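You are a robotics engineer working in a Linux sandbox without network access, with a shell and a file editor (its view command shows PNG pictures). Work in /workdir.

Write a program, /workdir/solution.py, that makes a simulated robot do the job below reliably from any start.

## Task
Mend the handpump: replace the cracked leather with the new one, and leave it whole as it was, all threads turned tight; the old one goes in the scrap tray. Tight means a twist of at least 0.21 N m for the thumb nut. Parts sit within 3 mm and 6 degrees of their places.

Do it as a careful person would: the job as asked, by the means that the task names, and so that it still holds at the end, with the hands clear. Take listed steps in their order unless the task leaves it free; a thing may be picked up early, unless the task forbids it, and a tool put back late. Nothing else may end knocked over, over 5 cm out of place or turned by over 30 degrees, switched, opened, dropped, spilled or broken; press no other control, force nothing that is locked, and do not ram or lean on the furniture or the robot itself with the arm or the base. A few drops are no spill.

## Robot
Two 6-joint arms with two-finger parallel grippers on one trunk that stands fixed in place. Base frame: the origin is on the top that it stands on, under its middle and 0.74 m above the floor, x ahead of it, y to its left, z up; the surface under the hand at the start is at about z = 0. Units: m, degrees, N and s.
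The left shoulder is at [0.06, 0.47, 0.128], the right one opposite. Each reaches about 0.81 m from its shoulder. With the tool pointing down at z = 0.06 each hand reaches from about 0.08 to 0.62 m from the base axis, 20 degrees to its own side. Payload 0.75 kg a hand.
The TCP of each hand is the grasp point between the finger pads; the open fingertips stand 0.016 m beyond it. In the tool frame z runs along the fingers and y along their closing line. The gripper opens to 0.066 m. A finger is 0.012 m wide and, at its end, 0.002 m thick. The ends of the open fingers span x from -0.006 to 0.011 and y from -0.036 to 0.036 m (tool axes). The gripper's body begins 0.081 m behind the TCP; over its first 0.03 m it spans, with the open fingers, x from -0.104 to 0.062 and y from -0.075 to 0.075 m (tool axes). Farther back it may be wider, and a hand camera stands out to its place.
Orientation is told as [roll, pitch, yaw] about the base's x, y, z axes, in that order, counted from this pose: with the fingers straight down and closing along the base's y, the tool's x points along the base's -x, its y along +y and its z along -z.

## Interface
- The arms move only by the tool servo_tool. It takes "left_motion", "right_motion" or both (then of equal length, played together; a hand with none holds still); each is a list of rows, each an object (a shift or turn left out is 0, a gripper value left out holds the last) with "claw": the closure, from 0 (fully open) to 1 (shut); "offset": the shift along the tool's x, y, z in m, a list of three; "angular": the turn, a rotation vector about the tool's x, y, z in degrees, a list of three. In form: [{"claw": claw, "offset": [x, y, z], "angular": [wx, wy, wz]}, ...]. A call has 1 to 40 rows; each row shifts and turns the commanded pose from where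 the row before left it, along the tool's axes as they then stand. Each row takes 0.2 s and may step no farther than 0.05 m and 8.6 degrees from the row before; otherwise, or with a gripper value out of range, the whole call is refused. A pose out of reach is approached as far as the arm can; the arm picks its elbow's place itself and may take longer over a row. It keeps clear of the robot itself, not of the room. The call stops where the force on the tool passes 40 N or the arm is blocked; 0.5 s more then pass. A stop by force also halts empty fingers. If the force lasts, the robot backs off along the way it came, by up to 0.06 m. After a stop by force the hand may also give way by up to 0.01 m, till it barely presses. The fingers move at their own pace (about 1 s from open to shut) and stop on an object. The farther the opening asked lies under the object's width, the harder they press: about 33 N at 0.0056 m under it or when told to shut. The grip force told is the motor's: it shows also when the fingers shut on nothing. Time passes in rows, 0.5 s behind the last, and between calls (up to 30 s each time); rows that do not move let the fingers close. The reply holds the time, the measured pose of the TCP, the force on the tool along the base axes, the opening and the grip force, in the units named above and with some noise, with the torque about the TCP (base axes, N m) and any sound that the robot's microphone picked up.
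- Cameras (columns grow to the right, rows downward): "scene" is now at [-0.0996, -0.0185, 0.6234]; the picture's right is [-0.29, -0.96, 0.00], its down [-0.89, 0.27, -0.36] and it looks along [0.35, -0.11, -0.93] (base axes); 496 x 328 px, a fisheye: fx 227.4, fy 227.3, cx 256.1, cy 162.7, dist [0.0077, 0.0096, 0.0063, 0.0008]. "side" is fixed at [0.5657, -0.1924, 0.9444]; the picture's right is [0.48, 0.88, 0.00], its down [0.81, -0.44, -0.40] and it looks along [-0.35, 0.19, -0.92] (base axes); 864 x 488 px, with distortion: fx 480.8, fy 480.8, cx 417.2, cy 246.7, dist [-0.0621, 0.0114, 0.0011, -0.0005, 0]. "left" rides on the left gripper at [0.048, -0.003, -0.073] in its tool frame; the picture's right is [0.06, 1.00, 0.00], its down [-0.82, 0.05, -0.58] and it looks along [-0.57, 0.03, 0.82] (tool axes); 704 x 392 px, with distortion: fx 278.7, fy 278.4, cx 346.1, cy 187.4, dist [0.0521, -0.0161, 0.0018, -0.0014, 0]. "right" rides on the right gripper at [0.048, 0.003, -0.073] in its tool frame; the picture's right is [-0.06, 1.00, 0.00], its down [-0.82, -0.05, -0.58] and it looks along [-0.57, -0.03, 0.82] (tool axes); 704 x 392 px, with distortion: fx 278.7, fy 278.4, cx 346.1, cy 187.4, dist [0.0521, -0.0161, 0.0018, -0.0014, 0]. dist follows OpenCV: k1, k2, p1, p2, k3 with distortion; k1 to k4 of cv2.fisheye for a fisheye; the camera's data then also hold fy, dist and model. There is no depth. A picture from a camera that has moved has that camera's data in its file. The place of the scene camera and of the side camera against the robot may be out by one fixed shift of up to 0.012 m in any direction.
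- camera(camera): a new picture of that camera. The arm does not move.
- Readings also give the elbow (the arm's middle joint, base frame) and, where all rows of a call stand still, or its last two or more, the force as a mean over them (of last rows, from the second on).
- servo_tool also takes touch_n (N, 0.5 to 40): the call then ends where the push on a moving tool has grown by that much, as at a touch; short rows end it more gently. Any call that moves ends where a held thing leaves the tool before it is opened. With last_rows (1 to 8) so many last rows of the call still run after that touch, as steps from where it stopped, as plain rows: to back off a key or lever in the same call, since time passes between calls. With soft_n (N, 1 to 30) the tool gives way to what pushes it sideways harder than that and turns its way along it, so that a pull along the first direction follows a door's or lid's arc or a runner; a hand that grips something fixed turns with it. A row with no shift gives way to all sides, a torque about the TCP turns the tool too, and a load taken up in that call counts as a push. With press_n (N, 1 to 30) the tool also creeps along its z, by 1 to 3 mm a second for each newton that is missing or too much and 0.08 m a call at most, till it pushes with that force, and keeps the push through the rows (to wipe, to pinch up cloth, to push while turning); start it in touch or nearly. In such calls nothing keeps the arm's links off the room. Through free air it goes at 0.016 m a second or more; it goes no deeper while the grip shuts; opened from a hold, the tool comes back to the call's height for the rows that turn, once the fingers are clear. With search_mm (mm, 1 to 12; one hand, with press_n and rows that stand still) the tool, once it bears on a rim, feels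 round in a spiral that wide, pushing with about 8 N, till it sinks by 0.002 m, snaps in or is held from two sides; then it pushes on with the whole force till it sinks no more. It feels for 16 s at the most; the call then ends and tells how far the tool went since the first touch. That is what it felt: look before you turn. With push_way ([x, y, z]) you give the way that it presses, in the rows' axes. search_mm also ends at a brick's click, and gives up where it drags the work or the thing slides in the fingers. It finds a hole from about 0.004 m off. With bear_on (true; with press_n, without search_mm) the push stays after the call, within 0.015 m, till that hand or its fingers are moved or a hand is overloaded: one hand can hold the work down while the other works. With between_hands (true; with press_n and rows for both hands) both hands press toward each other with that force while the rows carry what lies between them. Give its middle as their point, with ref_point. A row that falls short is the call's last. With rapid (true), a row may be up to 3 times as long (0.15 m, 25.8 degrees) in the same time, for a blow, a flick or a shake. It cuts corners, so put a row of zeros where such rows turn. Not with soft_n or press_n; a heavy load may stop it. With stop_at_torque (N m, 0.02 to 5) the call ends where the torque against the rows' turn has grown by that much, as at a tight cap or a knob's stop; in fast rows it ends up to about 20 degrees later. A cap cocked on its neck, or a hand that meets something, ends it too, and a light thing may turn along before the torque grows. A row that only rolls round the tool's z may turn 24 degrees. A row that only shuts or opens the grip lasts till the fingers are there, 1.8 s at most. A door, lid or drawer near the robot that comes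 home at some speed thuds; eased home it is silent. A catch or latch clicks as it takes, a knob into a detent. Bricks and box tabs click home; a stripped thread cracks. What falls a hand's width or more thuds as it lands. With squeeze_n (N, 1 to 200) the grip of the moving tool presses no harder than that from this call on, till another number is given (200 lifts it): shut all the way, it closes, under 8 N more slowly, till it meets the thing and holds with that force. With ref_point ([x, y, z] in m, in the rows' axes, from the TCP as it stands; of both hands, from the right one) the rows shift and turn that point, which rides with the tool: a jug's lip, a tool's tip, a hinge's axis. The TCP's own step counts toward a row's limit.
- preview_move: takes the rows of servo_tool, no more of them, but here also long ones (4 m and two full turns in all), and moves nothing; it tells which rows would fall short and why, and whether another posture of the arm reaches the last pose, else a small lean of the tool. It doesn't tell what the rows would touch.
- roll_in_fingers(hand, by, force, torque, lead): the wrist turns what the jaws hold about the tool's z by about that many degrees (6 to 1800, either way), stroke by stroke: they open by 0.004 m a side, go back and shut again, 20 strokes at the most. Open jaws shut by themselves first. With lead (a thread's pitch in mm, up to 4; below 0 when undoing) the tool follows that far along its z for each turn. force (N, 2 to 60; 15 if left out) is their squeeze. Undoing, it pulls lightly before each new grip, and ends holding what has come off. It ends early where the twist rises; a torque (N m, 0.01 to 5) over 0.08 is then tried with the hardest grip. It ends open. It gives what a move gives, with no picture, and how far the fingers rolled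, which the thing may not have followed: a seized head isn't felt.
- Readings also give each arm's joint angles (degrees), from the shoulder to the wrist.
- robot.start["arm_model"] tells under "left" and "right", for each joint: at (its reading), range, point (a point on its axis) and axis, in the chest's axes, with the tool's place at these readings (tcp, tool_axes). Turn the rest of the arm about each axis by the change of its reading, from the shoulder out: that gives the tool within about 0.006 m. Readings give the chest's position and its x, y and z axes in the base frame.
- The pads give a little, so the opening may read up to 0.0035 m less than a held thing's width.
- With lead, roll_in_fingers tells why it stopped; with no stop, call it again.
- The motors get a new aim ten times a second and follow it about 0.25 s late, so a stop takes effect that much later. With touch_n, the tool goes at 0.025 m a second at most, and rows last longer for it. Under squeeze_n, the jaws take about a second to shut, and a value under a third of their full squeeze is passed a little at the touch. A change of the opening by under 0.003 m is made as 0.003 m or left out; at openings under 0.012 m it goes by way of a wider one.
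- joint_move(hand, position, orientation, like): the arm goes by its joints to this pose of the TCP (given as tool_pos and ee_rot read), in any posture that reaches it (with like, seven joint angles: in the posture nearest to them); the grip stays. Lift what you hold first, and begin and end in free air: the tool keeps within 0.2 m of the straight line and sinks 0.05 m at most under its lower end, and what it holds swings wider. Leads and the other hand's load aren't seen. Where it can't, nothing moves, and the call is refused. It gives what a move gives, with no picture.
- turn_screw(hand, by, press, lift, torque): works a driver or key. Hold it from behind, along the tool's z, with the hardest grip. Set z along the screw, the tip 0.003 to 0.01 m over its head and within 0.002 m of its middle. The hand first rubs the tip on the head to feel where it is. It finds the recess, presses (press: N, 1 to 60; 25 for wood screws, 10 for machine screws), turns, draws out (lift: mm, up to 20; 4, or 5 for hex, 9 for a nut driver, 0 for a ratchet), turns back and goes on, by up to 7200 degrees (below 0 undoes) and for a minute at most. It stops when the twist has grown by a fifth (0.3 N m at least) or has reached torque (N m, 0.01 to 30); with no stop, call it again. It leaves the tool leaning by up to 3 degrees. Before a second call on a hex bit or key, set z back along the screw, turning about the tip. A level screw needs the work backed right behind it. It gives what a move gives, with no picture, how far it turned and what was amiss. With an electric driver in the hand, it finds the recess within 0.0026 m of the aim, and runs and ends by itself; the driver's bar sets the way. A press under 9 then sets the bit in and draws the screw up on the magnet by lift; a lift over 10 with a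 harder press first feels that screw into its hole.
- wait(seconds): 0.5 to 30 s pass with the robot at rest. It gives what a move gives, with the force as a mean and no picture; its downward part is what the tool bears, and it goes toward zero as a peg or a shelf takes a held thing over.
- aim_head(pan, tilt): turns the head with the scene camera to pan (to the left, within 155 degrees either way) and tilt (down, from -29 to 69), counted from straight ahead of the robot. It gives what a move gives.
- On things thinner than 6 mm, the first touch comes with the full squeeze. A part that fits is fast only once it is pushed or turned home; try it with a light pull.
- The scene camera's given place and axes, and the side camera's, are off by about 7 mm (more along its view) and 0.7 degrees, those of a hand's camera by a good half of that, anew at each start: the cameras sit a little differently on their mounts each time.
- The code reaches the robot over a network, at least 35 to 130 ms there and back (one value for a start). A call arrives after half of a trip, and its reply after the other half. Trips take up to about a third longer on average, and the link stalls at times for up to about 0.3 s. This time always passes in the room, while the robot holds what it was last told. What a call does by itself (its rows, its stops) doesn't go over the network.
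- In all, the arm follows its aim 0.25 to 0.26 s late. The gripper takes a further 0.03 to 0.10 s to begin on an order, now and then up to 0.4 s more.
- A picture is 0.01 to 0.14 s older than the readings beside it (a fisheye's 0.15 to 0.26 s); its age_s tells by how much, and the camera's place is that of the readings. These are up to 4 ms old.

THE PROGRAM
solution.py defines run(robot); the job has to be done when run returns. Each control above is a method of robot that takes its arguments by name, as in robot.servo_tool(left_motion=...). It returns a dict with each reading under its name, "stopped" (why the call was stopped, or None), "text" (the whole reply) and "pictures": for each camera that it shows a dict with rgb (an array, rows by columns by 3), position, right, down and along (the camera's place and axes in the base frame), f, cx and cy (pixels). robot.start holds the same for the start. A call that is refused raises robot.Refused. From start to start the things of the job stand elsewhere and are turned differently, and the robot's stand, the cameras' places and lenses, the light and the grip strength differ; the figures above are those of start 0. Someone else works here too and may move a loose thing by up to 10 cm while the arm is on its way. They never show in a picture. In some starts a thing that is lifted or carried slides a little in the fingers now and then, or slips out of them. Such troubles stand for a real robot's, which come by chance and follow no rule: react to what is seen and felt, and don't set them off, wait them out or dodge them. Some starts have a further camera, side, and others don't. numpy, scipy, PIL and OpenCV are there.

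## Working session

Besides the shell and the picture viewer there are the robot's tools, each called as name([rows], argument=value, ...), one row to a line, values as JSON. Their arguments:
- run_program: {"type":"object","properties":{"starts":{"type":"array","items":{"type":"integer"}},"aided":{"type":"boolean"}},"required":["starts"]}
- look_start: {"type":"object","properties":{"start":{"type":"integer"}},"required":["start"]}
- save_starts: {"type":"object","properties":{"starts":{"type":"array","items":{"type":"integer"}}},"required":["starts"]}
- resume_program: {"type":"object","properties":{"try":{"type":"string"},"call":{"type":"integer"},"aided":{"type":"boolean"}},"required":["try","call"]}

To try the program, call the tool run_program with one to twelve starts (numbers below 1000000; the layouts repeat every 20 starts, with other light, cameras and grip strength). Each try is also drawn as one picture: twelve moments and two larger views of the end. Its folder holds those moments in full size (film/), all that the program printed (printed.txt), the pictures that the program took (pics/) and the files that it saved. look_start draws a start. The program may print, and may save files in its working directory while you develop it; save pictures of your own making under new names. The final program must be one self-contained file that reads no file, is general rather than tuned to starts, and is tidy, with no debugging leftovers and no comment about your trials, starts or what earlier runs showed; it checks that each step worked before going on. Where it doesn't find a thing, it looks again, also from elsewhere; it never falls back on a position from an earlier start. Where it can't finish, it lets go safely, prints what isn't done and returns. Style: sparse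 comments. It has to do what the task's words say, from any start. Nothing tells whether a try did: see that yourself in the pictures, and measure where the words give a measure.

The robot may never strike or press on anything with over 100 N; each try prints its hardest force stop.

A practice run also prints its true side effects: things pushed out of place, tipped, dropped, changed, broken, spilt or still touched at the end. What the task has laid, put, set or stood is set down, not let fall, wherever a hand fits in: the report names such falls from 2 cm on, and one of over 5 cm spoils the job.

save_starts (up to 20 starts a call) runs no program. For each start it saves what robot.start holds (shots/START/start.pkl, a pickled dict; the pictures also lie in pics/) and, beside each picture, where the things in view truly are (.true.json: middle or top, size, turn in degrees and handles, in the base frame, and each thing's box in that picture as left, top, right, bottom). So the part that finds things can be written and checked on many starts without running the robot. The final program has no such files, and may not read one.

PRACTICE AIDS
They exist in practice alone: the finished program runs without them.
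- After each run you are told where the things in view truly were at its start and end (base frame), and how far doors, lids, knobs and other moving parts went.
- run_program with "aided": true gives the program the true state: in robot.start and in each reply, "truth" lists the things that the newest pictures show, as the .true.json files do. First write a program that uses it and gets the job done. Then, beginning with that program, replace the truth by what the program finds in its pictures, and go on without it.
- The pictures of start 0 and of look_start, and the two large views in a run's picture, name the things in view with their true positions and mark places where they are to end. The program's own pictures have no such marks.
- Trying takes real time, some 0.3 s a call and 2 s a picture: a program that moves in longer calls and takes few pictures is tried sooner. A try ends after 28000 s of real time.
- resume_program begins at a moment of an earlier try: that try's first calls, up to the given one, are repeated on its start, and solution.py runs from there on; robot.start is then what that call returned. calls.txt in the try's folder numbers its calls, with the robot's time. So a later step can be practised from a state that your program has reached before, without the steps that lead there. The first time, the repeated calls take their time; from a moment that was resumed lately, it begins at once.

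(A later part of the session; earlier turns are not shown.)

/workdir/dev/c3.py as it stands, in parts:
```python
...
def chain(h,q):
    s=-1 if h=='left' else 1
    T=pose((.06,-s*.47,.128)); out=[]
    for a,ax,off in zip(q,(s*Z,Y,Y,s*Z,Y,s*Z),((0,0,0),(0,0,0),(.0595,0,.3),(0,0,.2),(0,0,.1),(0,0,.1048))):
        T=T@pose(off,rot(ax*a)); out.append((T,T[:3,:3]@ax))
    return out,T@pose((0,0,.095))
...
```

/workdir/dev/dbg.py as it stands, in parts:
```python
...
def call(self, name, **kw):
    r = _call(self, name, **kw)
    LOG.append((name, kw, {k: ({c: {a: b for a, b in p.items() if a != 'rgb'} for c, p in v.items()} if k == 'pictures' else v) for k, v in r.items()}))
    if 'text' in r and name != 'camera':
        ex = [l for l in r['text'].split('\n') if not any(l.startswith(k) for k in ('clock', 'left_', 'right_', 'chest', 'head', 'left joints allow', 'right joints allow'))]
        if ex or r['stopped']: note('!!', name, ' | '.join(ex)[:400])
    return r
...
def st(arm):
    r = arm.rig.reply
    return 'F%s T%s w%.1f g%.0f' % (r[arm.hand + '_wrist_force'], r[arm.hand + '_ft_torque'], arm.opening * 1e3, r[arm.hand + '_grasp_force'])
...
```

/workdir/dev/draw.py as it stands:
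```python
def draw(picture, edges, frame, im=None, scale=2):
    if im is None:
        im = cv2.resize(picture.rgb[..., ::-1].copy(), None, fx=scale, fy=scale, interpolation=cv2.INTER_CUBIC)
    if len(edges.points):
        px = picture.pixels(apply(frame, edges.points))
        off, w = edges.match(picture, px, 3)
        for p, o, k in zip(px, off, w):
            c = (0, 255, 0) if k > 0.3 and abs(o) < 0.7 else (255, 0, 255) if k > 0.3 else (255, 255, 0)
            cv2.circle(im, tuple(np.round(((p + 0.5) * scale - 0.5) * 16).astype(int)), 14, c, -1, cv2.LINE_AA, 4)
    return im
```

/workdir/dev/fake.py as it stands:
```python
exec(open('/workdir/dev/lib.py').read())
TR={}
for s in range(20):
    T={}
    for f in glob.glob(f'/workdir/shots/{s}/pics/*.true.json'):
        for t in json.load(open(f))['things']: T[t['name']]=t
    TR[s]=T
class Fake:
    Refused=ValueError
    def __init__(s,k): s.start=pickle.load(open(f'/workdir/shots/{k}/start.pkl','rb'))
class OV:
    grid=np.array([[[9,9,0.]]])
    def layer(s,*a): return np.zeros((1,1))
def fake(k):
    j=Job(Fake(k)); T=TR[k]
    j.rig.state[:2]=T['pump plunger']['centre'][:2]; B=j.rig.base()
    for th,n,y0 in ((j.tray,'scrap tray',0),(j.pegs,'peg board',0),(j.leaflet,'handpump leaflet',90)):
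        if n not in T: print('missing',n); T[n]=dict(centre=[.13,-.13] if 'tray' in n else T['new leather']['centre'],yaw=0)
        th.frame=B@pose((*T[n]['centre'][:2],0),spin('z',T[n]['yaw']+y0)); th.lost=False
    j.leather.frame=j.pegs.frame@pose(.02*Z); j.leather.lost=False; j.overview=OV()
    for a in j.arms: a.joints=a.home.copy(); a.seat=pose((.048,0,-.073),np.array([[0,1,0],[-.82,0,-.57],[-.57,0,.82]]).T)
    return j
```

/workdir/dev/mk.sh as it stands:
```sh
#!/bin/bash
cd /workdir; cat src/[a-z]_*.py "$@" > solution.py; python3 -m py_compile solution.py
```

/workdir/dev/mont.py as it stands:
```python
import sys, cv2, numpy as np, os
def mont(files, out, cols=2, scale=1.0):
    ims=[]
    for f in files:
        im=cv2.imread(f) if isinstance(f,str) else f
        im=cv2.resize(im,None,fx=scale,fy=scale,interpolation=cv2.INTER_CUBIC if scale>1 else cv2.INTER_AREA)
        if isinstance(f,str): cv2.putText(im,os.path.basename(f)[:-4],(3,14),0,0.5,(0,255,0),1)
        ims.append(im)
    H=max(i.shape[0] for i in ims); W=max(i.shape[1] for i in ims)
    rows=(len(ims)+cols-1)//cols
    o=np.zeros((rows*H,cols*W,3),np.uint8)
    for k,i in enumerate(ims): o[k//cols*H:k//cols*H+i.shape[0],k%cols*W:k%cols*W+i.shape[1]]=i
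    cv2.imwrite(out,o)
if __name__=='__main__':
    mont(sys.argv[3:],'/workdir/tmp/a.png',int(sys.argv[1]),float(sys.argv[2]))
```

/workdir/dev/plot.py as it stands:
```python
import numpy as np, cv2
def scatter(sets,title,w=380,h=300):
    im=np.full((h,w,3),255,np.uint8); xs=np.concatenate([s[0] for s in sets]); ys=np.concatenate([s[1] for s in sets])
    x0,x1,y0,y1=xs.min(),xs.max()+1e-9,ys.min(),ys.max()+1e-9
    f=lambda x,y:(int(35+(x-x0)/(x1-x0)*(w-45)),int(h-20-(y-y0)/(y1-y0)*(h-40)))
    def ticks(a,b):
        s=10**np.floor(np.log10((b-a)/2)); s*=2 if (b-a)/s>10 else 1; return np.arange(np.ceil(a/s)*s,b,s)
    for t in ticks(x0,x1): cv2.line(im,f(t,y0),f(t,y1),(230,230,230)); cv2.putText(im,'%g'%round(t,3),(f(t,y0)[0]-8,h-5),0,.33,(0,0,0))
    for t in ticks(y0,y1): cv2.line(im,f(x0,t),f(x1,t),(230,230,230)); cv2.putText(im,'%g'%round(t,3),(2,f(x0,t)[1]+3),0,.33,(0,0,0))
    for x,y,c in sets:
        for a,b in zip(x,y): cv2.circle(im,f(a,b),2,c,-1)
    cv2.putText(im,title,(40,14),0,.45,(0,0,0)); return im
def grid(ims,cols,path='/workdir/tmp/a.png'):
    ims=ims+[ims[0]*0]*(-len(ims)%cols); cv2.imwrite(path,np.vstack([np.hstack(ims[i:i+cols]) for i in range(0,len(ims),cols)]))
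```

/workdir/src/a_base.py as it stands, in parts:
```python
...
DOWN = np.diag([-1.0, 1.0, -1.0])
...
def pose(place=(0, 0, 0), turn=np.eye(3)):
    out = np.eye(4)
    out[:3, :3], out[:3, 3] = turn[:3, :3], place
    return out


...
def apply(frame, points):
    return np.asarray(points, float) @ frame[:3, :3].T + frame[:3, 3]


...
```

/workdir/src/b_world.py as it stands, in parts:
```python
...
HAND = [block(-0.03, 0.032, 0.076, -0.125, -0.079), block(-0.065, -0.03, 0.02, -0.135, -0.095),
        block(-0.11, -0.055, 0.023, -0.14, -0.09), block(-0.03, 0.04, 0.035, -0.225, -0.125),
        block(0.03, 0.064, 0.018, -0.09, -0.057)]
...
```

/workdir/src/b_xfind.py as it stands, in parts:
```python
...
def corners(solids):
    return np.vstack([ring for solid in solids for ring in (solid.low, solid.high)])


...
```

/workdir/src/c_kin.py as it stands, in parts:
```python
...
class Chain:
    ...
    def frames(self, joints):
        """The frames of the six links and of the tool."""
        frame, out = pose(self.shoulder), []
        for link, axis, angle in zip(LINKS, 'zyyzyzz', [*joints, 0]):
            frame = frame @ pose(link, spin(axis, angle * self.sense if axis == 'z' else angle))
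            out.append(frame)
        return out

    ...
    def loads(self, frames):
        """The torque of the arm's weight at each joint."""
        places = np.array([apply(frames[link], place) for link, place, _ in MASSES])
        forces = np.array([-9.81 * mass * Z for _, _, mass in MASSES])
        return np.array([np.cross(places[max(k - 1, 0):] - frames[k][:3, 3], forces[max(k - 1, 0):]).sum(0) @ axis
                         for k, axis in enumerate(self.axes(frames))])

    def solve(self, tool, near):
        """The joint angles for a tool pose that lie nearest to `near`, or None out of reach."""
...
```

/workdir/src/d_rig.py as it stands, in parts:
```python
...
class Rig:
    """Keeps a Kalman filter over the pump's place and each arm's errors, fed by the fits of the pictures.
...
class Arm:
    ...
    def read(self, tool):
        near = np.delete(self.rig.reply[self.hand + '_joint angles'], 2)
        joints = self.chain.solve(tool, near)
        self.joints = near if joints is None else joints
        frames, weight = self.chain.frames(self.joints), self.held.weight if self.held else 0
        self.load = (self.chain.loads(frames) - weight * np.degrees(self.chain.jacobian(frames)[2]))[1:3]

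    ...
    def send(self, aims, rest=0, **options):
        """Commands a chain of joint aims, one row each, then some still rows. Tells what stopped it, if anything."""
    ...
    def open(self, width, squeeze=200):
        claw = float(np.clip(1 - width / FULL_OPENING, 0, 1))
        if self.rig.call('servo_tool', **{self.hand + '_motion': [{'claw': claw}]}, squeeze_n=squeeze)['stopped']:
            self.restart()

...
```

View /workdir/tmp/a.png

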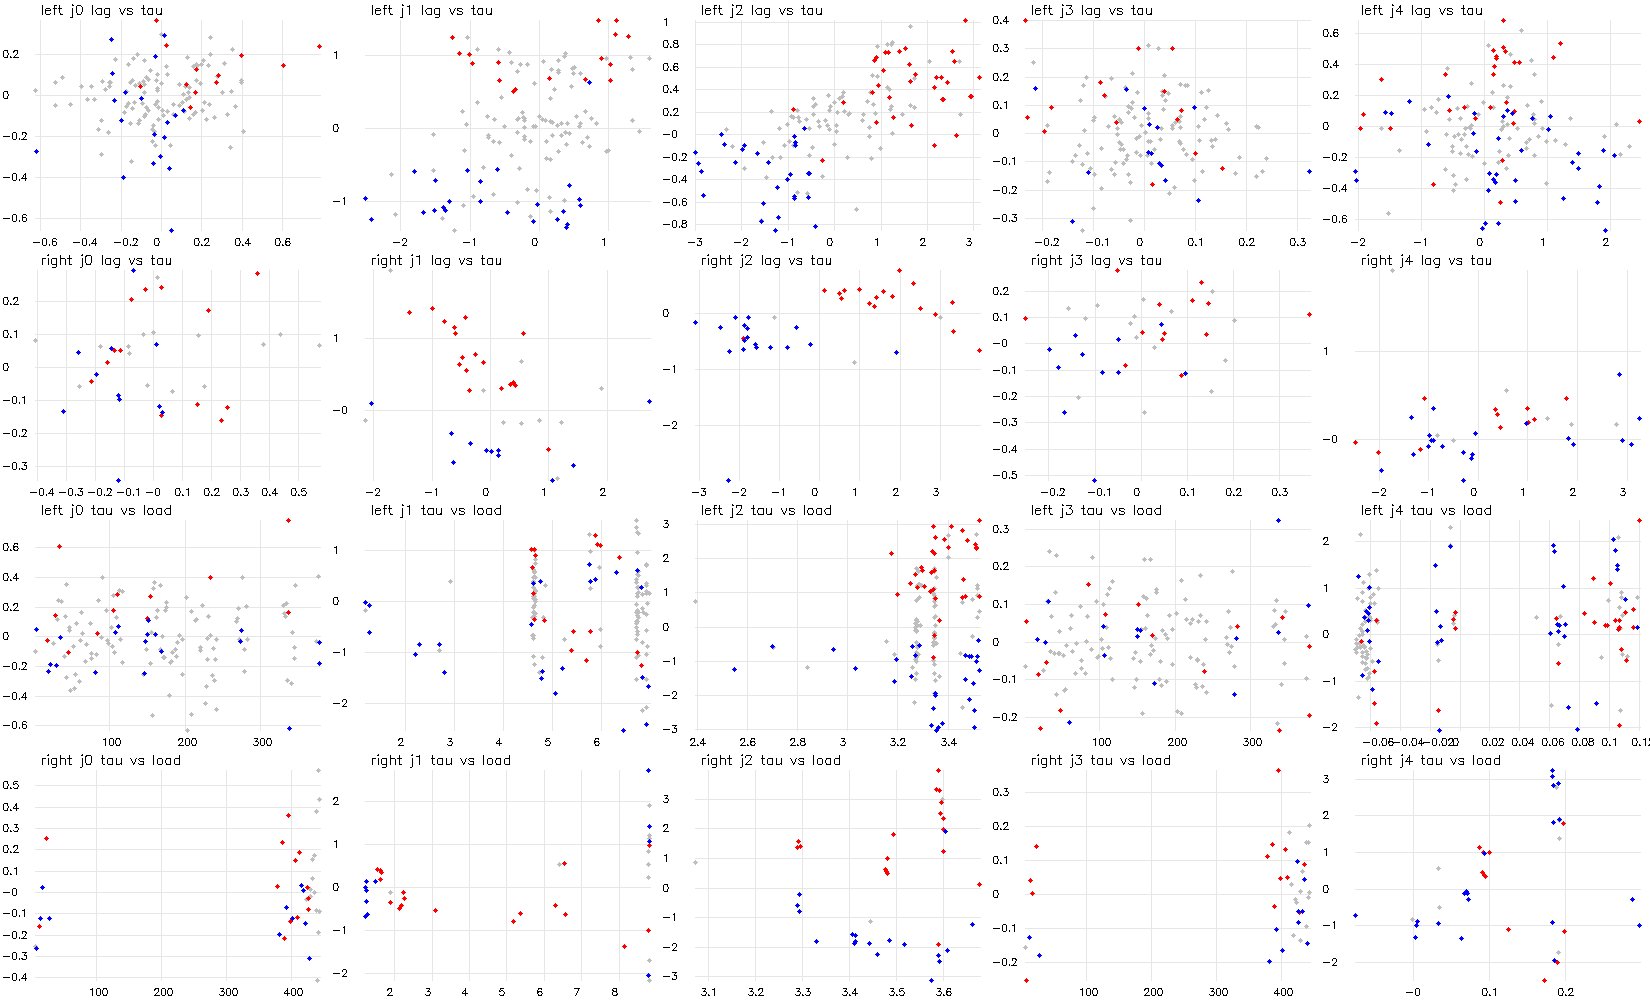

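```bash
cd /workdir && grep -E "push|take|put |TROUBLE" runs/010_start1/trace.txt | sed -E 's/ +/ /g' | cut -c1-330; echo; grep settle runs/010_start1/trace.txt | sed -E 's/\[ +/[/; s/ +/ /g' | awk '{printf "%s ", $3}'; echo; grep drive runs/010_start1/trace.txt | sed -E 's/\[ +/[/g; s/ +/ /g' | cut -c1-130
```

```text
#105 take left left thumb nut [ 0. 0. 21.] t=197
#127 push h/lag/side/F -32.3/-2.3/0.1/-5 -28.2/-3.2/0.1/-4 -24.4/-4.4/0.1/-4 -20.0/-5.0/0.1/-6 -14.3/-4.3/0.2/-5 -9.9/-4.9/0.2/-4 -4.8/-4.8/0.4/-5 0.9/-4.1/1.1/-6
#128 put left left thumb nut aside 0.0 t=232
#143 push h/lag/side/F 10.0/-0.9/0.2/2 7.9/-1.0/0.7/2 6.2/-0.7/0.7/3 3.6/-1.3/0.5/4 3.1/0.2/0.2/1 0.2/-0.7/1.8/3 -0.3/0.8/1.7/15 -0.7/2.4/1.4/22 -1.5/3.6/1.2/24
#229 take left right thumb nut [ 0. 0. 21.] t=407
#251 push h/lag/side/F -30.7/-0.7/0.5/-5 -25.6/-0.6/0.4/-4 -20.2/-0.2/1.2/-5 -15.3/-0.3/1.5/-4 -7.6/2.4/0.8/-5 -3.3/1.7/1.0/-4 1.5/1.5/0.9/-6 6.8/1.8/0.7/-5
#252 put left right thumb nut aside 0.0 t=436
#266 push h/lag/side/F 8.9/-1.4/0.2/-0 9.0/0.8/1.3/-2 7.5/1.3/1.7/-0 2.7/-1.6/0.4/3 2.5/0.2/0.1/0 -0.1/-0.4/0.4/3 -0.7/1.0/1.0/12 -0.8/3.0/1.0/15 -0.8/5.0/1.0/15
#271 take left barrel [ 2. 0. 147.] t=465
#294 push h/lag/side/F -52.6/-3.6/2.0/-7 -45.9/-1.9/0.8/-8 -41.3/-2.3/1.0/-8 -37.2/-3.2/1.2/-6 -31.5/-2.5/0.4/-8 -26.5/-2.5/1.1/-8 -19.6/-0.6/0.9/-9 -16.2/-2.2/0.9/-9 -11.9/-2.9/1.0/-9 -7.6/-3.6/1.5/-9 -2.6/-3.6/1.1/-9
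#295 put left barrel aside 0.0 t=501
#306 push h/lag/side/F 10.1/0.1/0.7/-2 9.0/1.0/0.7/-6 9.3/3.3/0.7/-3
#307 TROUBLE the barrel does not go down into its place
#307 TROUBLE the barrel does not go down into its place
#307 put left barrel aside 0.0 t=523
#314 push h/lag/side/F 18.0/3.7/1.6/-8
#315 TROUBLE the barrel does not go down into its place
#315 TROUBLE the barrel does not go down into its place
#315 put left barrel aside 0.0 t=532
#328 push h/lag/side/F 10.4/-1.0/0.2/-2 8.3/-1.1/0.3/-5 7.3/-0.1/0.4/-3 4.6/-0.8/0.6/-1 2.9/-0.5/0.2/-1 0.5/-0.9/0.2/6 0.4/1.0/0.3/7 0.2/2.9/0.4/6 -1.6/3.1/0.7/10
#333 take left weight [-1.5 -2.6 27.5] t=556
#355 push h/lag/side/F -31.6/-1.6/0.1/-5 -27.8/-2.8/0.1/-6 -23.1/-3.1/0.3/-5 -18.0/-3.0/0.3/-5 -12.7/-2.7/0.6/-5 -7.8/-2.8/0.2/-5 -3.6/-3.6/0.5/-5 1.7/-3.3/0.3/-5
#356 put left weight aside 0.0 t=594
#371 push h/lag/side/F 9.7/-0.7/0.8/-0 8.2/-0.2/1.5/3 6.6/0.2/1.3/2 5.0/0.6/0.8/3 2.6/0.2/1.9/0 1.2/0.8/1.5/4 -0.7/0.9/1.3/6 -0.8/2.8/1.3/9 -0.8/4.8/1.5/20
#423 take right cracked leather [ 0.7 1.2 15.9] t=716
#452 push h/lag/side/F -29.1/0.9/0.8/-2 -22.9/2.1/0.1/-4 -22.1/-2.1/0.7/-3 -18.6/-3.6/0.8/-1 -5.2/4.8/0.2/-3 1.5/6.5/0.5/-2 6.2/6.2/0.5/-3
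#453 put right cracked leather scrap tray 0.0 t=767
#462 TROUBLE the cracked leather is not seen where it should be
#462 TROUBLE the cracked leather is not seen where it should be
#476 put right cracked leather scrap tray 0.0 t=815
#481 TROUBLE the cracked leather is not seen where it should be
#481 TROUBLE the cracked leather is not seen where it should be
#495 put right cracked leather scrap tray 0.0 t=857
#500 TROUBLE the cracked leather is not seen where it should be
#500 TROUBLE the cracked leather is not seen where it should be
#514 put right cracked leather scrap tray 0.0 t=898
#519 TROUBLE the cracked leather is not seen where it should be
#519 TROUBLE the cracked leather is not seen where it should be

1 2 2 2 4 0 2 1 1 0 0 1 0 1 1 0 0 0 1 0 2 2 2 1 3 2 3 2 5 2 0 1 1 0 0 0 0 0 0 0 0 0 1 0 2 1 5 1 0 1 2 2 3 3 1 0 1 1 3 1 1 2 2 7 1 
#13 drive right 1 [-67.9 -84.7 252.9] miss [12.8 -6. 7.2] q [73. 17. 64. -5. 80. 13.]
#15 drive right 1 [-44. -75.6 237.9] miss [-1.5 0.5 0.3] q [71. 19. 64. -1. 78. 14.]
#17 drive right 1 [-35.1 -523.4 321.2] miss [1.9 2.1 -0.8] q [14. -31. 100. 1. 109. 14.]
#18 drive left 1 [-37.6 24.4 289.1] miss [0.6 1.1 2.9] q [63. 10. 64. -1. 106. 22.]
#20 drive left 1 [17.3 40. 297.1] miss [-0.6 1.3 0.5] q [56. 11. 63. 0. 105. -45.]
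#22 drive left 1 [-35.1 323.6 322.7] miss [2.4 -0.8 -1.5] q [15. -31. 100. 1. 109. 15.]
#23 drive right 1 [-39.8 -213.7 193.9] miss [8.4 -5.2 4.2] q [63. 7. 88. 2. 87. 25.]
#28 drive right 1 [-31.1 -525. 321.6] miss [1.3 3.2 -1.4] q [14. -30. 100. 1. 110. 14.]
#29 drive left 1 [-2.9 59.9 195.7] miss [2.9 4.1 6.4] q [57. 4. 92. -1. 84. 16.]
#109 drive left 3 [0.8 64.6 206.5] miss [-1. -0.7 -0.8] q [56. 2. 91. -0. 84. 116.]
#131 drive left 3 [-47.4 181.1 55.4] miss [-0.4 -0.7 0.9] q [50. -9. 136. 0. 52. 110.]
#152 drive left 3 [0.2 -61.7 201.1] miss [-0.3 -2. 1. ] q [64. 26. 58. -0. 95. 107.]
#231 drive left 1 [-0.6 -64.8 205.4] miss [0.5 1.2 0.2] q [65. 26. 58. -0. 94. -10.]
#254 drive left 2 [-149.4 -98.3 63.1] miss [-1.1 -1.1 -5.8] q [83. 27. 83. -0. 67. 8.]
#274 drive left 2 [0.6 -0.3 234.5] miss [1.4 0.4 -3.8] q [61. 13. 71. 0. 94. 61.]
#298 drive left 3 [212.9 138.6 174.2] miss [-1.1 0.3 7.7] q [29. 26. 64. 1. 89. 28.]
#308 drive left 1 [212.6 139. 182.8] miss [-0.7 -0.2 -0.9] q [29. 25. 64. 0. 89. 29.]
#316 drive left 1 [211.2 139.7 185.1] miss [1.6 -0.8 -6.7] q [28. 25. 63. 2. 90. 29.]
#338 drive left 4 [-0.7 -3. 113. ] miss [-0.8 0.3 -3.5] q [61. 16. 91. -0. 71. -59.]
#359 drive left 3 [-150.4 -1. 64.4] miss [-1.4 -0.9 -2.2] q [81. 10. 110. -0. 58. -39.]
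#378 drive left 2 [-36.6 324.8 321.4] miss [1.9 -3. -0.9] q [14. -30. 100. 1. 110. 14.]
#379 drive right 1 [-169.6 -361.5 225.8] miss [2.7 -2. 0.6] q [78. -28. 117. 2. 92. 21.]
#382 drive right 1 [-30.2 -528.1 322.9] miss [2.1 4.6 -0.4] q [13. -30. 100. 1. 109. 13.]
#386 drive right 1 [-152.8 -366.2 224.9] miss [3.4 -4.2 1.5] q [73. -28. 118. 2. 92. 16.]
#389 drive right 1 [-171.9 -326.1 226.5] miss [0.2 1.1 -0.1] q [79. -22. 113. 3. 90. 81.]
#392 drive right 1 [-28.5 -527.7 324.1] miss [0.8 3.9 -1.6] q [13. -30. 100. 2. 110. 14.]
#396 drive right 1 [-149.8 -366. 225.2] miss [2. -1.8 1.2] q [73. -28. 118. 2. 92. 15.]
#399 drive right 1 [-172. -323.5 225.7] miss [1.5 0.9 0.5] q [79. -21. 112. 3. 90. 82.]
#402 drive right 1 [-28.9 -526.7 323.5] miss [1.1 2.9 -1. ] q [13. -30. 100. 1. 110. 14.]
#406 drive right 1 [-155.4 -368.4 226.2] miss [2.1 -3. 0.3] q [74. -29. 118. 2. 92. 16.]
#409 drive right 1 [-176.2 -327.4 225.7] miss [0.1 1.2 0.8] q [80. -22. 113. 3. 90. 82.]
#412 drive right 1 [-188.8 -318.6 226.3] miss [-0.4 0.1 0.3] q [83. -21. 112. 3. 90. 86.]
#415 drive right 1 [-160.5 -275.3 227.6] miss [-1. -1.1 -0.6] q [78. -12. 104. 3. 89. 141.]
#418 drive right 1 [-166.3 -364.9 228.8] miss [-0.3 1.2 -2.4] q [75. -30. 118. 3. 91. 19.]
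#421 drive right 1 [-115.1 -365.1 223.4] miss [-1.3 -1.3 3. ] q [63. -25. 116. 3. 91. -55.]
#429 drive right 5 [-0.2 -0.5 86.5] miss [0.9 1.8 9.2] q [69. 53. 33. 2. 85. 11.]
#458 drive right 5 [-126.5 -314.6 52.7] miss [-0.5 0.9 1.8] q [77. -9. 137. -9. 49. 72.]
#464 drive right 1 [-177.3 -330.8 226.9] miss [0.8 1.4 -0.8] q [80. -24. 114. 3. 90. 63.]
#467 drive right 1 [-27.3 -524.4 319.7] miss [-0.7 1. 2.5] q [13. -29. 100. 2. 110. 14.]
#471 drive right 1 [-150. -367.9 225.2] miss [1.9 -1.8 1.3] q [72. -28. 118. 2. 92. 15.]
#474 drive right 1 [-170.2 -324. 227.3] miss [-0.8 -0.6 -1. ] q [79. -22. 112. 3. 90. 82.]
#479 drive right 3 [-131.1 -317.7 55.7] miss [0.4 1.2 -0.2] q [66. -5. 131. 10. 59. -132.]
#482 drive right 1 [-79.3 -301. 227. ] miss [-0.1 -0.9 -1. ] q [62. -12. 104. 3. 89. -135.]
#486 drive right 2 [-28.2 -525.9 322.8] miss [0.2 2.5 -0.6] q [14. -29. 100. 1. 110. 14.]
#490 drive right 1 [-150.3 -368.6 226.7] miss [2.2 -1. -0.2] q [72. -29. 118. 2. 92. 15.]
#493 drive right 1 [-171. -325.3 225.4] miss [0.1 0.7 1.2] q [78. -22. 113. 3. 90. 81.]
#498 drive right 3 [-129.9 -316.2 55.8] miss [-0.8 -0.4 -0.3] q [66. -5. 131. 10. 58. -134.]
#501 drive right 1 [-79.6 -301.9 225.7] miss [0.2 0. 0.3] q [62. -12. 104. 3. 89. -135.]
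#505 drive right 2 [-29. -525.8 322.2] miss [1. 2.4 0.1] q [14. -30. 100. 1. 110. 14.]
#509 drive right 1 [-150.4 -367.8 227.7] miss [2.3 -2. -1.2] q [72. -28. 117. 2. 92. 14.]
#512 drive right 1 [-170.9 -326.2 224.6] miss [0. 1.4 1.9] q [79. -22. 113. 3. 90. 81.]
#517 drive right 3 [-130.7 -316.4 55.1] miss [0.1 -0. 0.3] q [66. -4. 131. 10. 59. -134.]
```

```bash
cd /workdir && cat > dev/e9.py <<'EOF'

import pickle
def run(robot):
    rig = Rig(robot); arm = rig.arms[0]; out = []
    print(robot.start['left_tool_pos'], robot.start['left_ee_rot'], robot.start['right_tool_pos'], robot.start['right_ee_rot'])
    p = [0.3, 0.45, 0.3]
    r = rig.call('joint_move', hand='left', position=p, orientation=[0, 0, 0]); print(r['text'][:900])
    arm.aim = arm.chain.solve(pose(p, DOWN), arm.joints)
    def rec(tag): out.append((tag, arm.aim.copy(), arm.joints.copy(), rig.reply['left_wrist_force'], rig.reply['left_ft_torque'], rig.reply['left_joint angles']))
    rec(-1)
    for n, (rad, z) in enumerate(((0.25, 0.2), (0.4, 0.18), (0.5, 0.16), (0.56, 0.08))):
        a = np.radians(-5)
        g = arm.chain.solve(pose((0.06 + rad * np.cos(a), 0.47 + rad * np.sin(a), z + 0.05 * (n == 3)), DOWN), arm.joints)
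        a0 = arm.aim.copy(); arm.send([a0 + (g - a0) * (k + 1) / 15 for k in range(15)], 1); rec(n)
        step = np.array([.04, .1, .07, .05, .05, .05])
        for s in [1] * 15 + [-1] * 35 + [1] * 35:
            arm.send([arm.aim + s * step], 1); rec(n)
    pickle.dump(out, open('st.pkl', 'wb'))
EOF
dev/mk.sh dev/e9.py
```

```text
(no output)
```

run_program(starts=[1,2], aided=true)

```text
start 1: the program ran to its end; ended at 355 s after 345 calls; force stops 1, the hardest at 48 N; side effects: none; picture: runs/011_start1/film.png
truly, at the start (base frame, m): new leather middle [0.278, -0.088, 0.023], turned -93.0 degrees; pump barrel middle [0.254, 0.1, 0.09], turned -90.0 degrees; thumb nut middle [0.275, 0.164, 0.15], turned -90.0 degrees; thumb nut middle [0.275, 0.036, 0.15], turned -90.0 degrees; lift pump scrap top [0.145, -0.215, 0.004], turned -68.0 degrees; pump plunger middle [0.275, 0.1, 0.117], slid to -0.0 (shut 0.0, open 0.04); peg board middle [0.278, -0.088, 0.012], turned -93.0 degrees; handpump leaflet middle [0.452, -0.259, 0.133], turned -97.0 degrees; scrap tray middle [0.145, -0.215, 0.013], turned -68.0 degrees
truly, at the end (base frame, m): new leather middle [0.278, -0.088, 0.023], turned -93.0 degrees; pump barrel middle [0.254, 0.1, 0.09], turned -90.0 degrees; thumb nut middle [0.275, 0.164, 0.15], turned -90.0 degrees; thumb nut middle [0.275, 0.036, 0.15], turned -90.0 degrees; lift pump scrap top [0.145, -0.215, 0.004], turned -68.0 degrees; enamel mug middle [0.569, 0.657, 0.043], turned 110.0 degrees; pump plunger middle [0.275, 0.1, 0.117], slid to -0.0 (shut 0.0, open 0.04); peg board middle [0.278, -0.088, 0.012], turned -93.0 degrees; handpump leaflet middle [0.452, -0.259, 0.133], turned -97.0 degrees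; scrap tray middle [0.145, -0.215, 0.013], turned -68.0 degrees
truly, parts that move: pump plunger slides from 0 (shut) to 40 (open) mm: -0 at the start, -0 to -0 on the way, -0 at the end
[0.3014, 0.1862, 0.3152] [0.4, 0.2, 0.0] [0.2781, -0.084, 0.3133] [-0.7, 0.4, 0.1]
clock: 1.7
left_tool_pos: [0.3037, 0.449, 0.2946]
left_ee_rot: [0.2, 1.5, -0.1]
left_wrist_force: [5.8, -1.1, 5.2]
left_ft_torque: [0.03, 0.21, 0.02]
left_grip_width: 0.066
left_grasp_force: 0.0
left_joint angles: [5.0, -19.4, 0.0, 97.1, -0.1, 103.8, 4.9]
left_elbow: [0.0169, 0.474, 0.4311]
right_tool_pos: [0.2787, -0.0838, 0.3115]
right_ee_rot: [-0.8, 0.4, 0.1]
right_wrist_force: [2.0, 4.0, 3.9]
right_ft_torque: [-0.09, 0.09, 0.02]
right_grip_width: 0.066
right_grasp_force: 0.0
right_joint angles: [60.5, 24.7, 0.0, 38.4, 0.0, 117.8, 60.4]
right_elbow: [0.1479, -0.3139, 0.3759]
chest position: [0.0001, 0.0, 0.1279]
chest axes: [[1.0, 0.0, 0.0], [0.0, 1.0, 0.0], [0.0, 0.0, 1.0]]
head pan, tilt: [-20.6, 49.1]

start 2: the program ran to its end; ended at 361 s after 345 calls; force stops 2, the hardest at 54 N; side effects: none; picture: runs/011_start2/film.png
truly, at the start (base frame, m): new leather middle [0.212, -0.077, 0.023], turned -121.0 degrees; pump barrel middle [0.204, 0.1, 0.09], turned -90.0 degrees; thumb nut middle [0.225, 0.164, 0.15], turned -90.0 degrees; thumb nut middle [0.225, 0.036, 0.15], turned -90.0 degrees; lift pump scrap top [0.222, -0.252, 0.004], turned -96.0 degrees; pump plunger middle [0.225, 0.1, 0.117], slid to -0.0 (shut 0.0, open 0.04); handpump leaflet middle [0.44, -0.199, 0.133], turned -104.0 degrees; peg board middle [0.212, -0.077, 0.012], turned -121.0 degrees; scrap tray middle [0.222, -0.252, 0.013], turned -96.0 degrees
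truly, at the end (base frame, m): new leather middle [0.212, -0.077, 0.023], turned -121.0 degrees; pump barrel middle [0.204, 0.1, 0.09], turned -90.0 degrees; thumb nut middle [0.225, 0.164, 0.15], turned -90.0 degrees; thumb nut middle [0.225, 0.036, 0.15], turned -90.0 degrees; lift pump scrap top [0.222, -0.252, 0.004], turned -96.0 degrees; enamel mug middle [0.519, 0.657, 0.043], turned 110.0 degrees; pump plunger middle [0.225, 0.1, 0.117], slid to -0.0 (shut 0.0, open 0.04); handpump leaflet middle [0.44, -0.199, 0.133], turned -104.0 degrees; peg board middle [0.212, -0.077, 0.012], turned -121.0 degrees; scrap tray middle [0.222, -0.252, 0.013], turned -96.0 degrees
truly, parts that move: pump plunger slides from 0 (shut) to 40 (open) mm: -0 at the start, -0 to -0 on the way, -0 at the end
[0.3022, 0.1866, 0.3153] [0.5, 0.1, -0.1] [0.2807, -0.0742, 0.3133] [-0.7, 0.4, 0.0]
clock: 1.7
left_tool_pos: [0.3041, 0.448, 0.2945]
left_ee_rot: [0.2, 1.3, -0.2]
left_wrist_force: [6.4, -0.6, 4.5]
left_ft_torque: [0.0, 0.23, -0.01]
left_grip_width: 0.066
left_grasp_force: 0.1
left_joint angles: [5.2, -19.4, 0.0, 97.2, -0.1, 103.6, 5.0]
left_elbow: [0.0169, 0.4739, 0.4309]
right_tool_pos: [0.2809, -0.0736, 0.3119]
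right_ee_rot: [-0.7, 0.4, 0.1]
right_wrist_force: [1.2, 3.4, 2.2]
right_ft_torque: [-0.05, 0.02, -0.04]
right_grip_width: 0.066
right_grasp_force: 0.1
right_joint angles: [60.8, 28.8, 0.0, 31.3, 0.1, 120.7, 60.8]
right_elbow: [0.1559, -0.2979, 0.3621]
chest position: [-0.0, -0.0002, 0.1277]
chest axes: [[1.0, 0.0001, 0.0], [-0.0001, 1.0, 0.0], [0.0, 0.0, 1.0]]
head pan, tilt: [-26.6, 68.8]
```

```bash
cd /workdir && cat > dev/c15.py <<'EOF'
exec(open('/workdir/dev/lib.py').read())
from plot import *
start=pickle.load(open('/workdir/shots/1/start.pkl','rb')); ch=Chain(start,'left'); ims=[]
for s in (1,2):
    O=pickle.load(open(f'/workdir/runs/011_start{s}/st.pkl','rb'))
    tag,A,Q,F,T,QR=map(np.array,zip(*O))
    print('first lag',A[0]-Q[0], 'IK-reading',(Q-np.delete(QR,2,1)).mean(0),(Q-np.delete(QR,2,1)).std(0))
    for n in range(4):
        m=tag==n; print(n,Q[m][0].round(),ch.loads(ch.frames(Q[m][0]))[1:5].round(2),'F range',F[m].min(0),F[m].max(0), 'stops',np.flatnonzero(np.abs(A-Q)[m].max(1)<1e-9))
        if s==int(sys.argv[1]):
          for j in range(5):
            k=np.arange(m.sum()); c=A[m][0,j]
            ims.append(scatter([(k,A[m][:,j]-c,(0,160,0)),(k,Q[m][:,j]-c,(0,0,255))],f'pose {n} j{j}',330,240))
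grid(ims,5)
EOF
python3 dev/c15.py 1; grep -n -i "stop" runs/011_start*/calls.txt | cut -c1-250 | head
```

```text
first lag [-0.22   -1.4258  0.1241  0.0737 -0.2099 -0.1007] IK-reading [ 0.0058 -0.0306  0.0143 -0.0015 -0.0254  0.0529] [0.038  0.0451 0.0653 0.0402 0.0577 0.0485]
0 [  5. -20. 116.  -0.  84.   5.] [2.46 3.46 0.01 0.08] F range [-3.  -1.3 -3.9] [4.5 1.5 3.5] stops []
1 [ 5.  8. 90.  0. 83.  5.] [5.27 3.45 0.   0.08] F range [-8.1 -1.6 -4.8] [7.6 1.1 3.7] stops []
2 [ 5. 30. 61. -0. 90.  5.] [7.26 3.48 0.01 0.08] F range [-11.4  -1.4  -4.3] [12.9  1.4  3.6] stops []
3 [ 6. 38. 51.  1. 95.  6.] [7.82 3.45 0.   0.04] F range [-30.1  -3.5 -16.6] [6.8 2.3 7.5] stops [0]
first lag [-0.4577 -1.3833  0.0721  0.089  -0.0013 -0.2355] IK-reading [-0.0227 -0.0166 -0.0529 -0.0052  0.0241  0.0156] [0.0371 0.0442 0.0541 0.0403 0.0542 0.0444]
0 [  5. -20. 116.  -0.  84.   5.] [2.45 3.47 0.01 0.08] F range [-2.7 -2.  -4.3] [3.7 1.4 4.2] stops []
1 [ 5.  9. 89.  0. 83.  5.] [5.31 3.45 0.01 0.07] F range [-7.8 -1.1 -4.3] [7.7 1.7 3.7] stops []
2 [ 5. 25. 68.  1. 90.  5.] [6.81 3.46 0.   0.05] F range [-29.1  -3.5 -18.6] [5.4 1.5 6.2] stops [0]
3 [ 6. 26. 67.  1. 93.  6.] [ 6.9   3.41 -0.01  0.01] F range [-17.4  -3.2 -13.8] [4.8 1.6 5.9] stops [0]
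```

View /workdir/tmp/a.png

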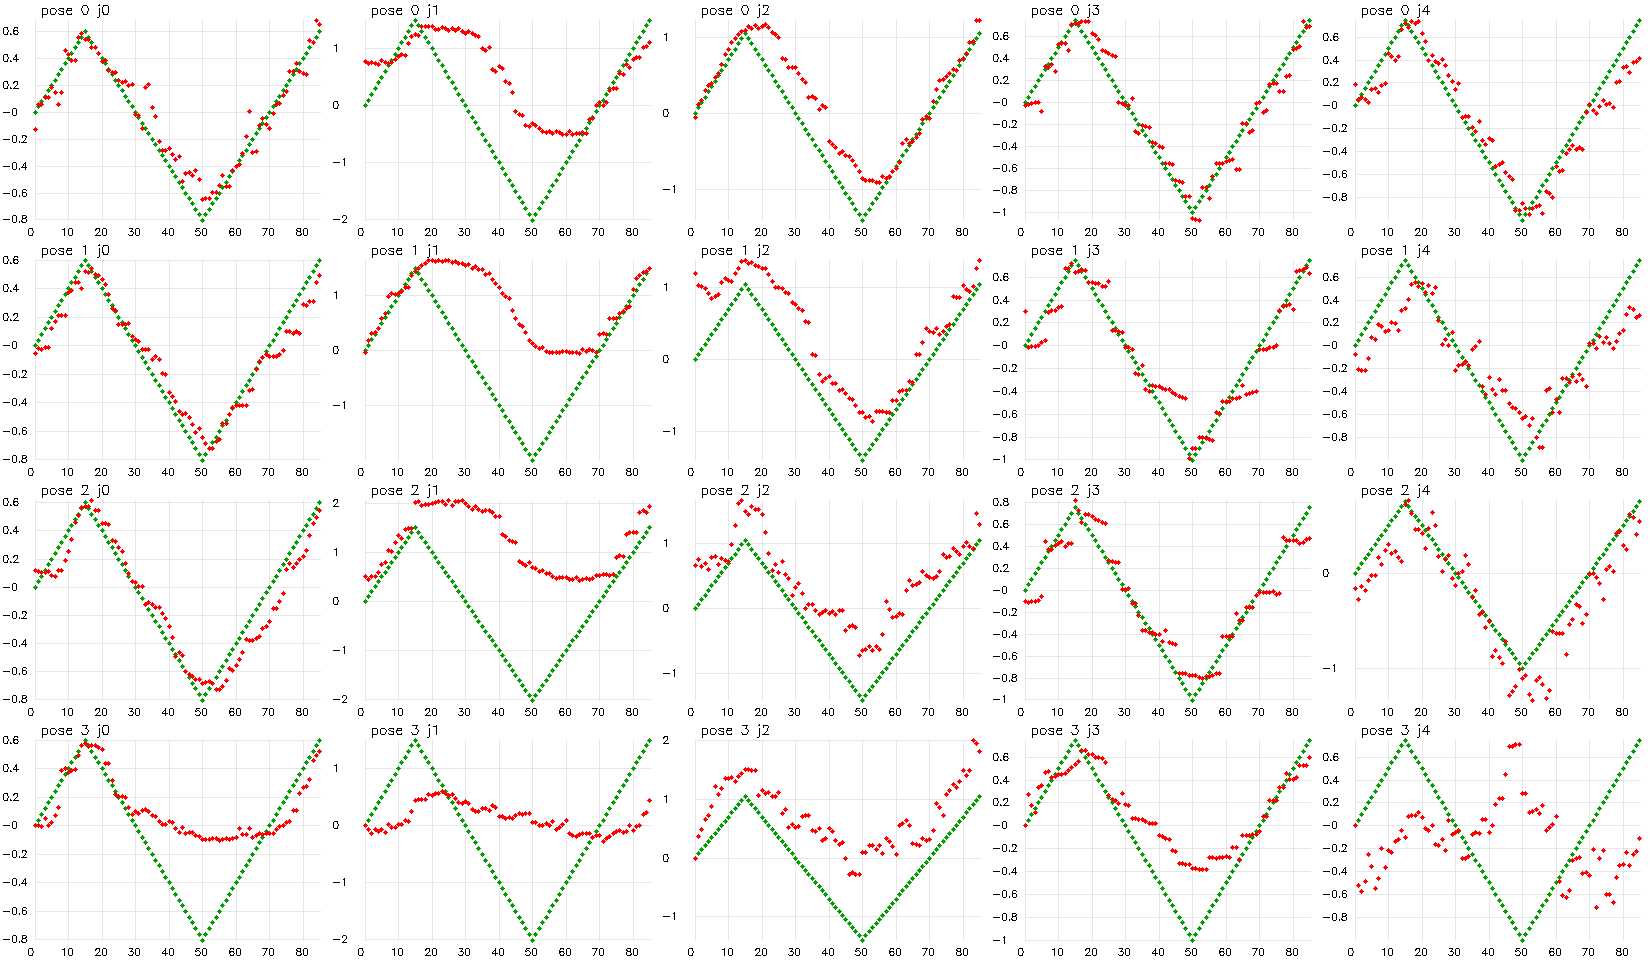

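```bash
cd /workdir && ls runs/011_start2/film; python3 - <<'EOF'
import cv2,glob
f=sorted(glob.glob('/workdir/runs/011_start2/film/*.png'))
im=cv2.imread(f[-1]); print(im.shape); cv2.imwrite('/workdir/tmp/a.png',im)
EOF
```

```text
00_0s.png
01_21s.png
02_41s.png
03_62s.png
04_82s.png
05_104s.png
06_129s.png
07_161s.png
08_200s.png
09_248s.png
10_306s.png
11_361s.png
(400, 640, 3)
```

View /workdir/tmp/a.png

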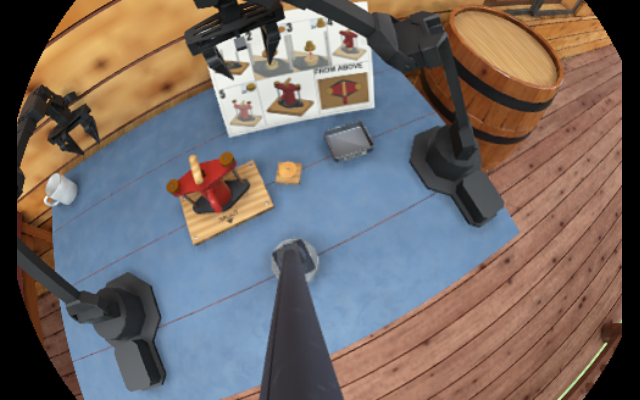

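```bash
cd /workdir && cat > dev/c16.py <<'EOF'
exec(open('/workdir/dev/fake.py').read())
start=pickle.load(open('/workdir/shots/1/start.pkl','rb')); ch=Chain(start,'left')
for s,px,n in ((1,.275,3),(2,.225,2),(2,.225,3)):
    O=pickle.load(open(f'/workdir/runs/011_start{s}/st.pkl','rb')); tag,A,Q,F,T,QR=map(np.array,zip(*O))
    P=np.array([apply(ch.frames(q)[6],corners(HAND)) for q in Q[tag==n]]); k=P[...,0].max(1).argmax(); print(s,P[k][P[k][:,0].argmax()]-[px,.1,0])
for s in range(20):
    T=TR[s]; c=np.array(T['pump plunger']['centre'])
    print(s,' '.join('%s(%.2f,%.2f)'%(n[:9],*(np.array(t['centre'])-c)[:2]) for n,t in T.items() if not any(w in n for w in ('pump b','pump p','nut','leather','lift'))))
EOF
python3 dev/c16.py
```

```text
1 [0.4203 0.2934 0.255 ]
2 [0.4209 0.3469 0.2865]
2 [0.4223 0.2983 0.2694]
0 scrap tra(-0.07,-0.33) peg board(0.07,-0.22) handpump (0.25,-0.15)
1 peg board(0.00,-0.19) handpump (0.18,-0.36) scrap tra(-0.13,-0.32)
2 handpump (0.21,-0.30) peg board(-0.01,-0.18) scrap tra(-0.00,-0.35)
3 handpump (0.24,-0.24) peg board(-0.02,-0.24)
4 peg board(0.03,-0.20) scrap tra(-0.04,-0.33) handpump (0.21,-0.35)
5 handpump (0.23,-0.16) peg board(0.00,-0.20) scrap tra(-0.11,-0.34)
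6 scrap tra(-0.06,-0.33) peg board(0.04,-0.18) handpump (0.26,-0.19)
7 peg board(-0.08,-0.18) scrap tra(-0.02,-0.34) handpump (0.24,-0.29)
8 peg board(0.01,-0.17) scrap tra(0.03,-0.36) handpump (0.23,-0.36)
9 handpump (0.23,-0.16) peg board(0.07,-0.17) scrap tra(0.04,-0.34)
10 peg board(-0.02,-0.17) scrap tra(0.04,-0.32) handpump (0.25,-0.35)
11 handpump (0.21,-0.32) peg board(-0.00,-0.21) scrap tra(-0.09,-0.32)
12 handpump (0.23,-0.14) peg board(0.03,-0.17) scrap tra(-0.01,-0.32)
13 peg board(-0.03,-0.22) handpump (0.20,-0.30) scrap tra(0.00,-0.38) enamel mu(0.29,0.56)
14 handpump (0.24,-0.17) peg board(-0.04,-0.20) scrap tra(0.02,-0.33)
15 handpump (0.22,-0.23) scrap tra(-0.00,-0.30)
16 peg board(-0.08,-0.18) scrap tra(-0.04,-0.37) handpump (0.25,-0.32)
17 peg board(-0.07,-0.19) scrap tra(-0.01,-0.32) handpump (0.18,-0.37)
18 handpump (0.21,-0.16) peg board(-0.04,-0.20) scrap tra(0.03,-0.37)
19 peg board(-0.06,-0.19) scrap tra(0.08,-0.19) handpump (0.28,-0.21)
```

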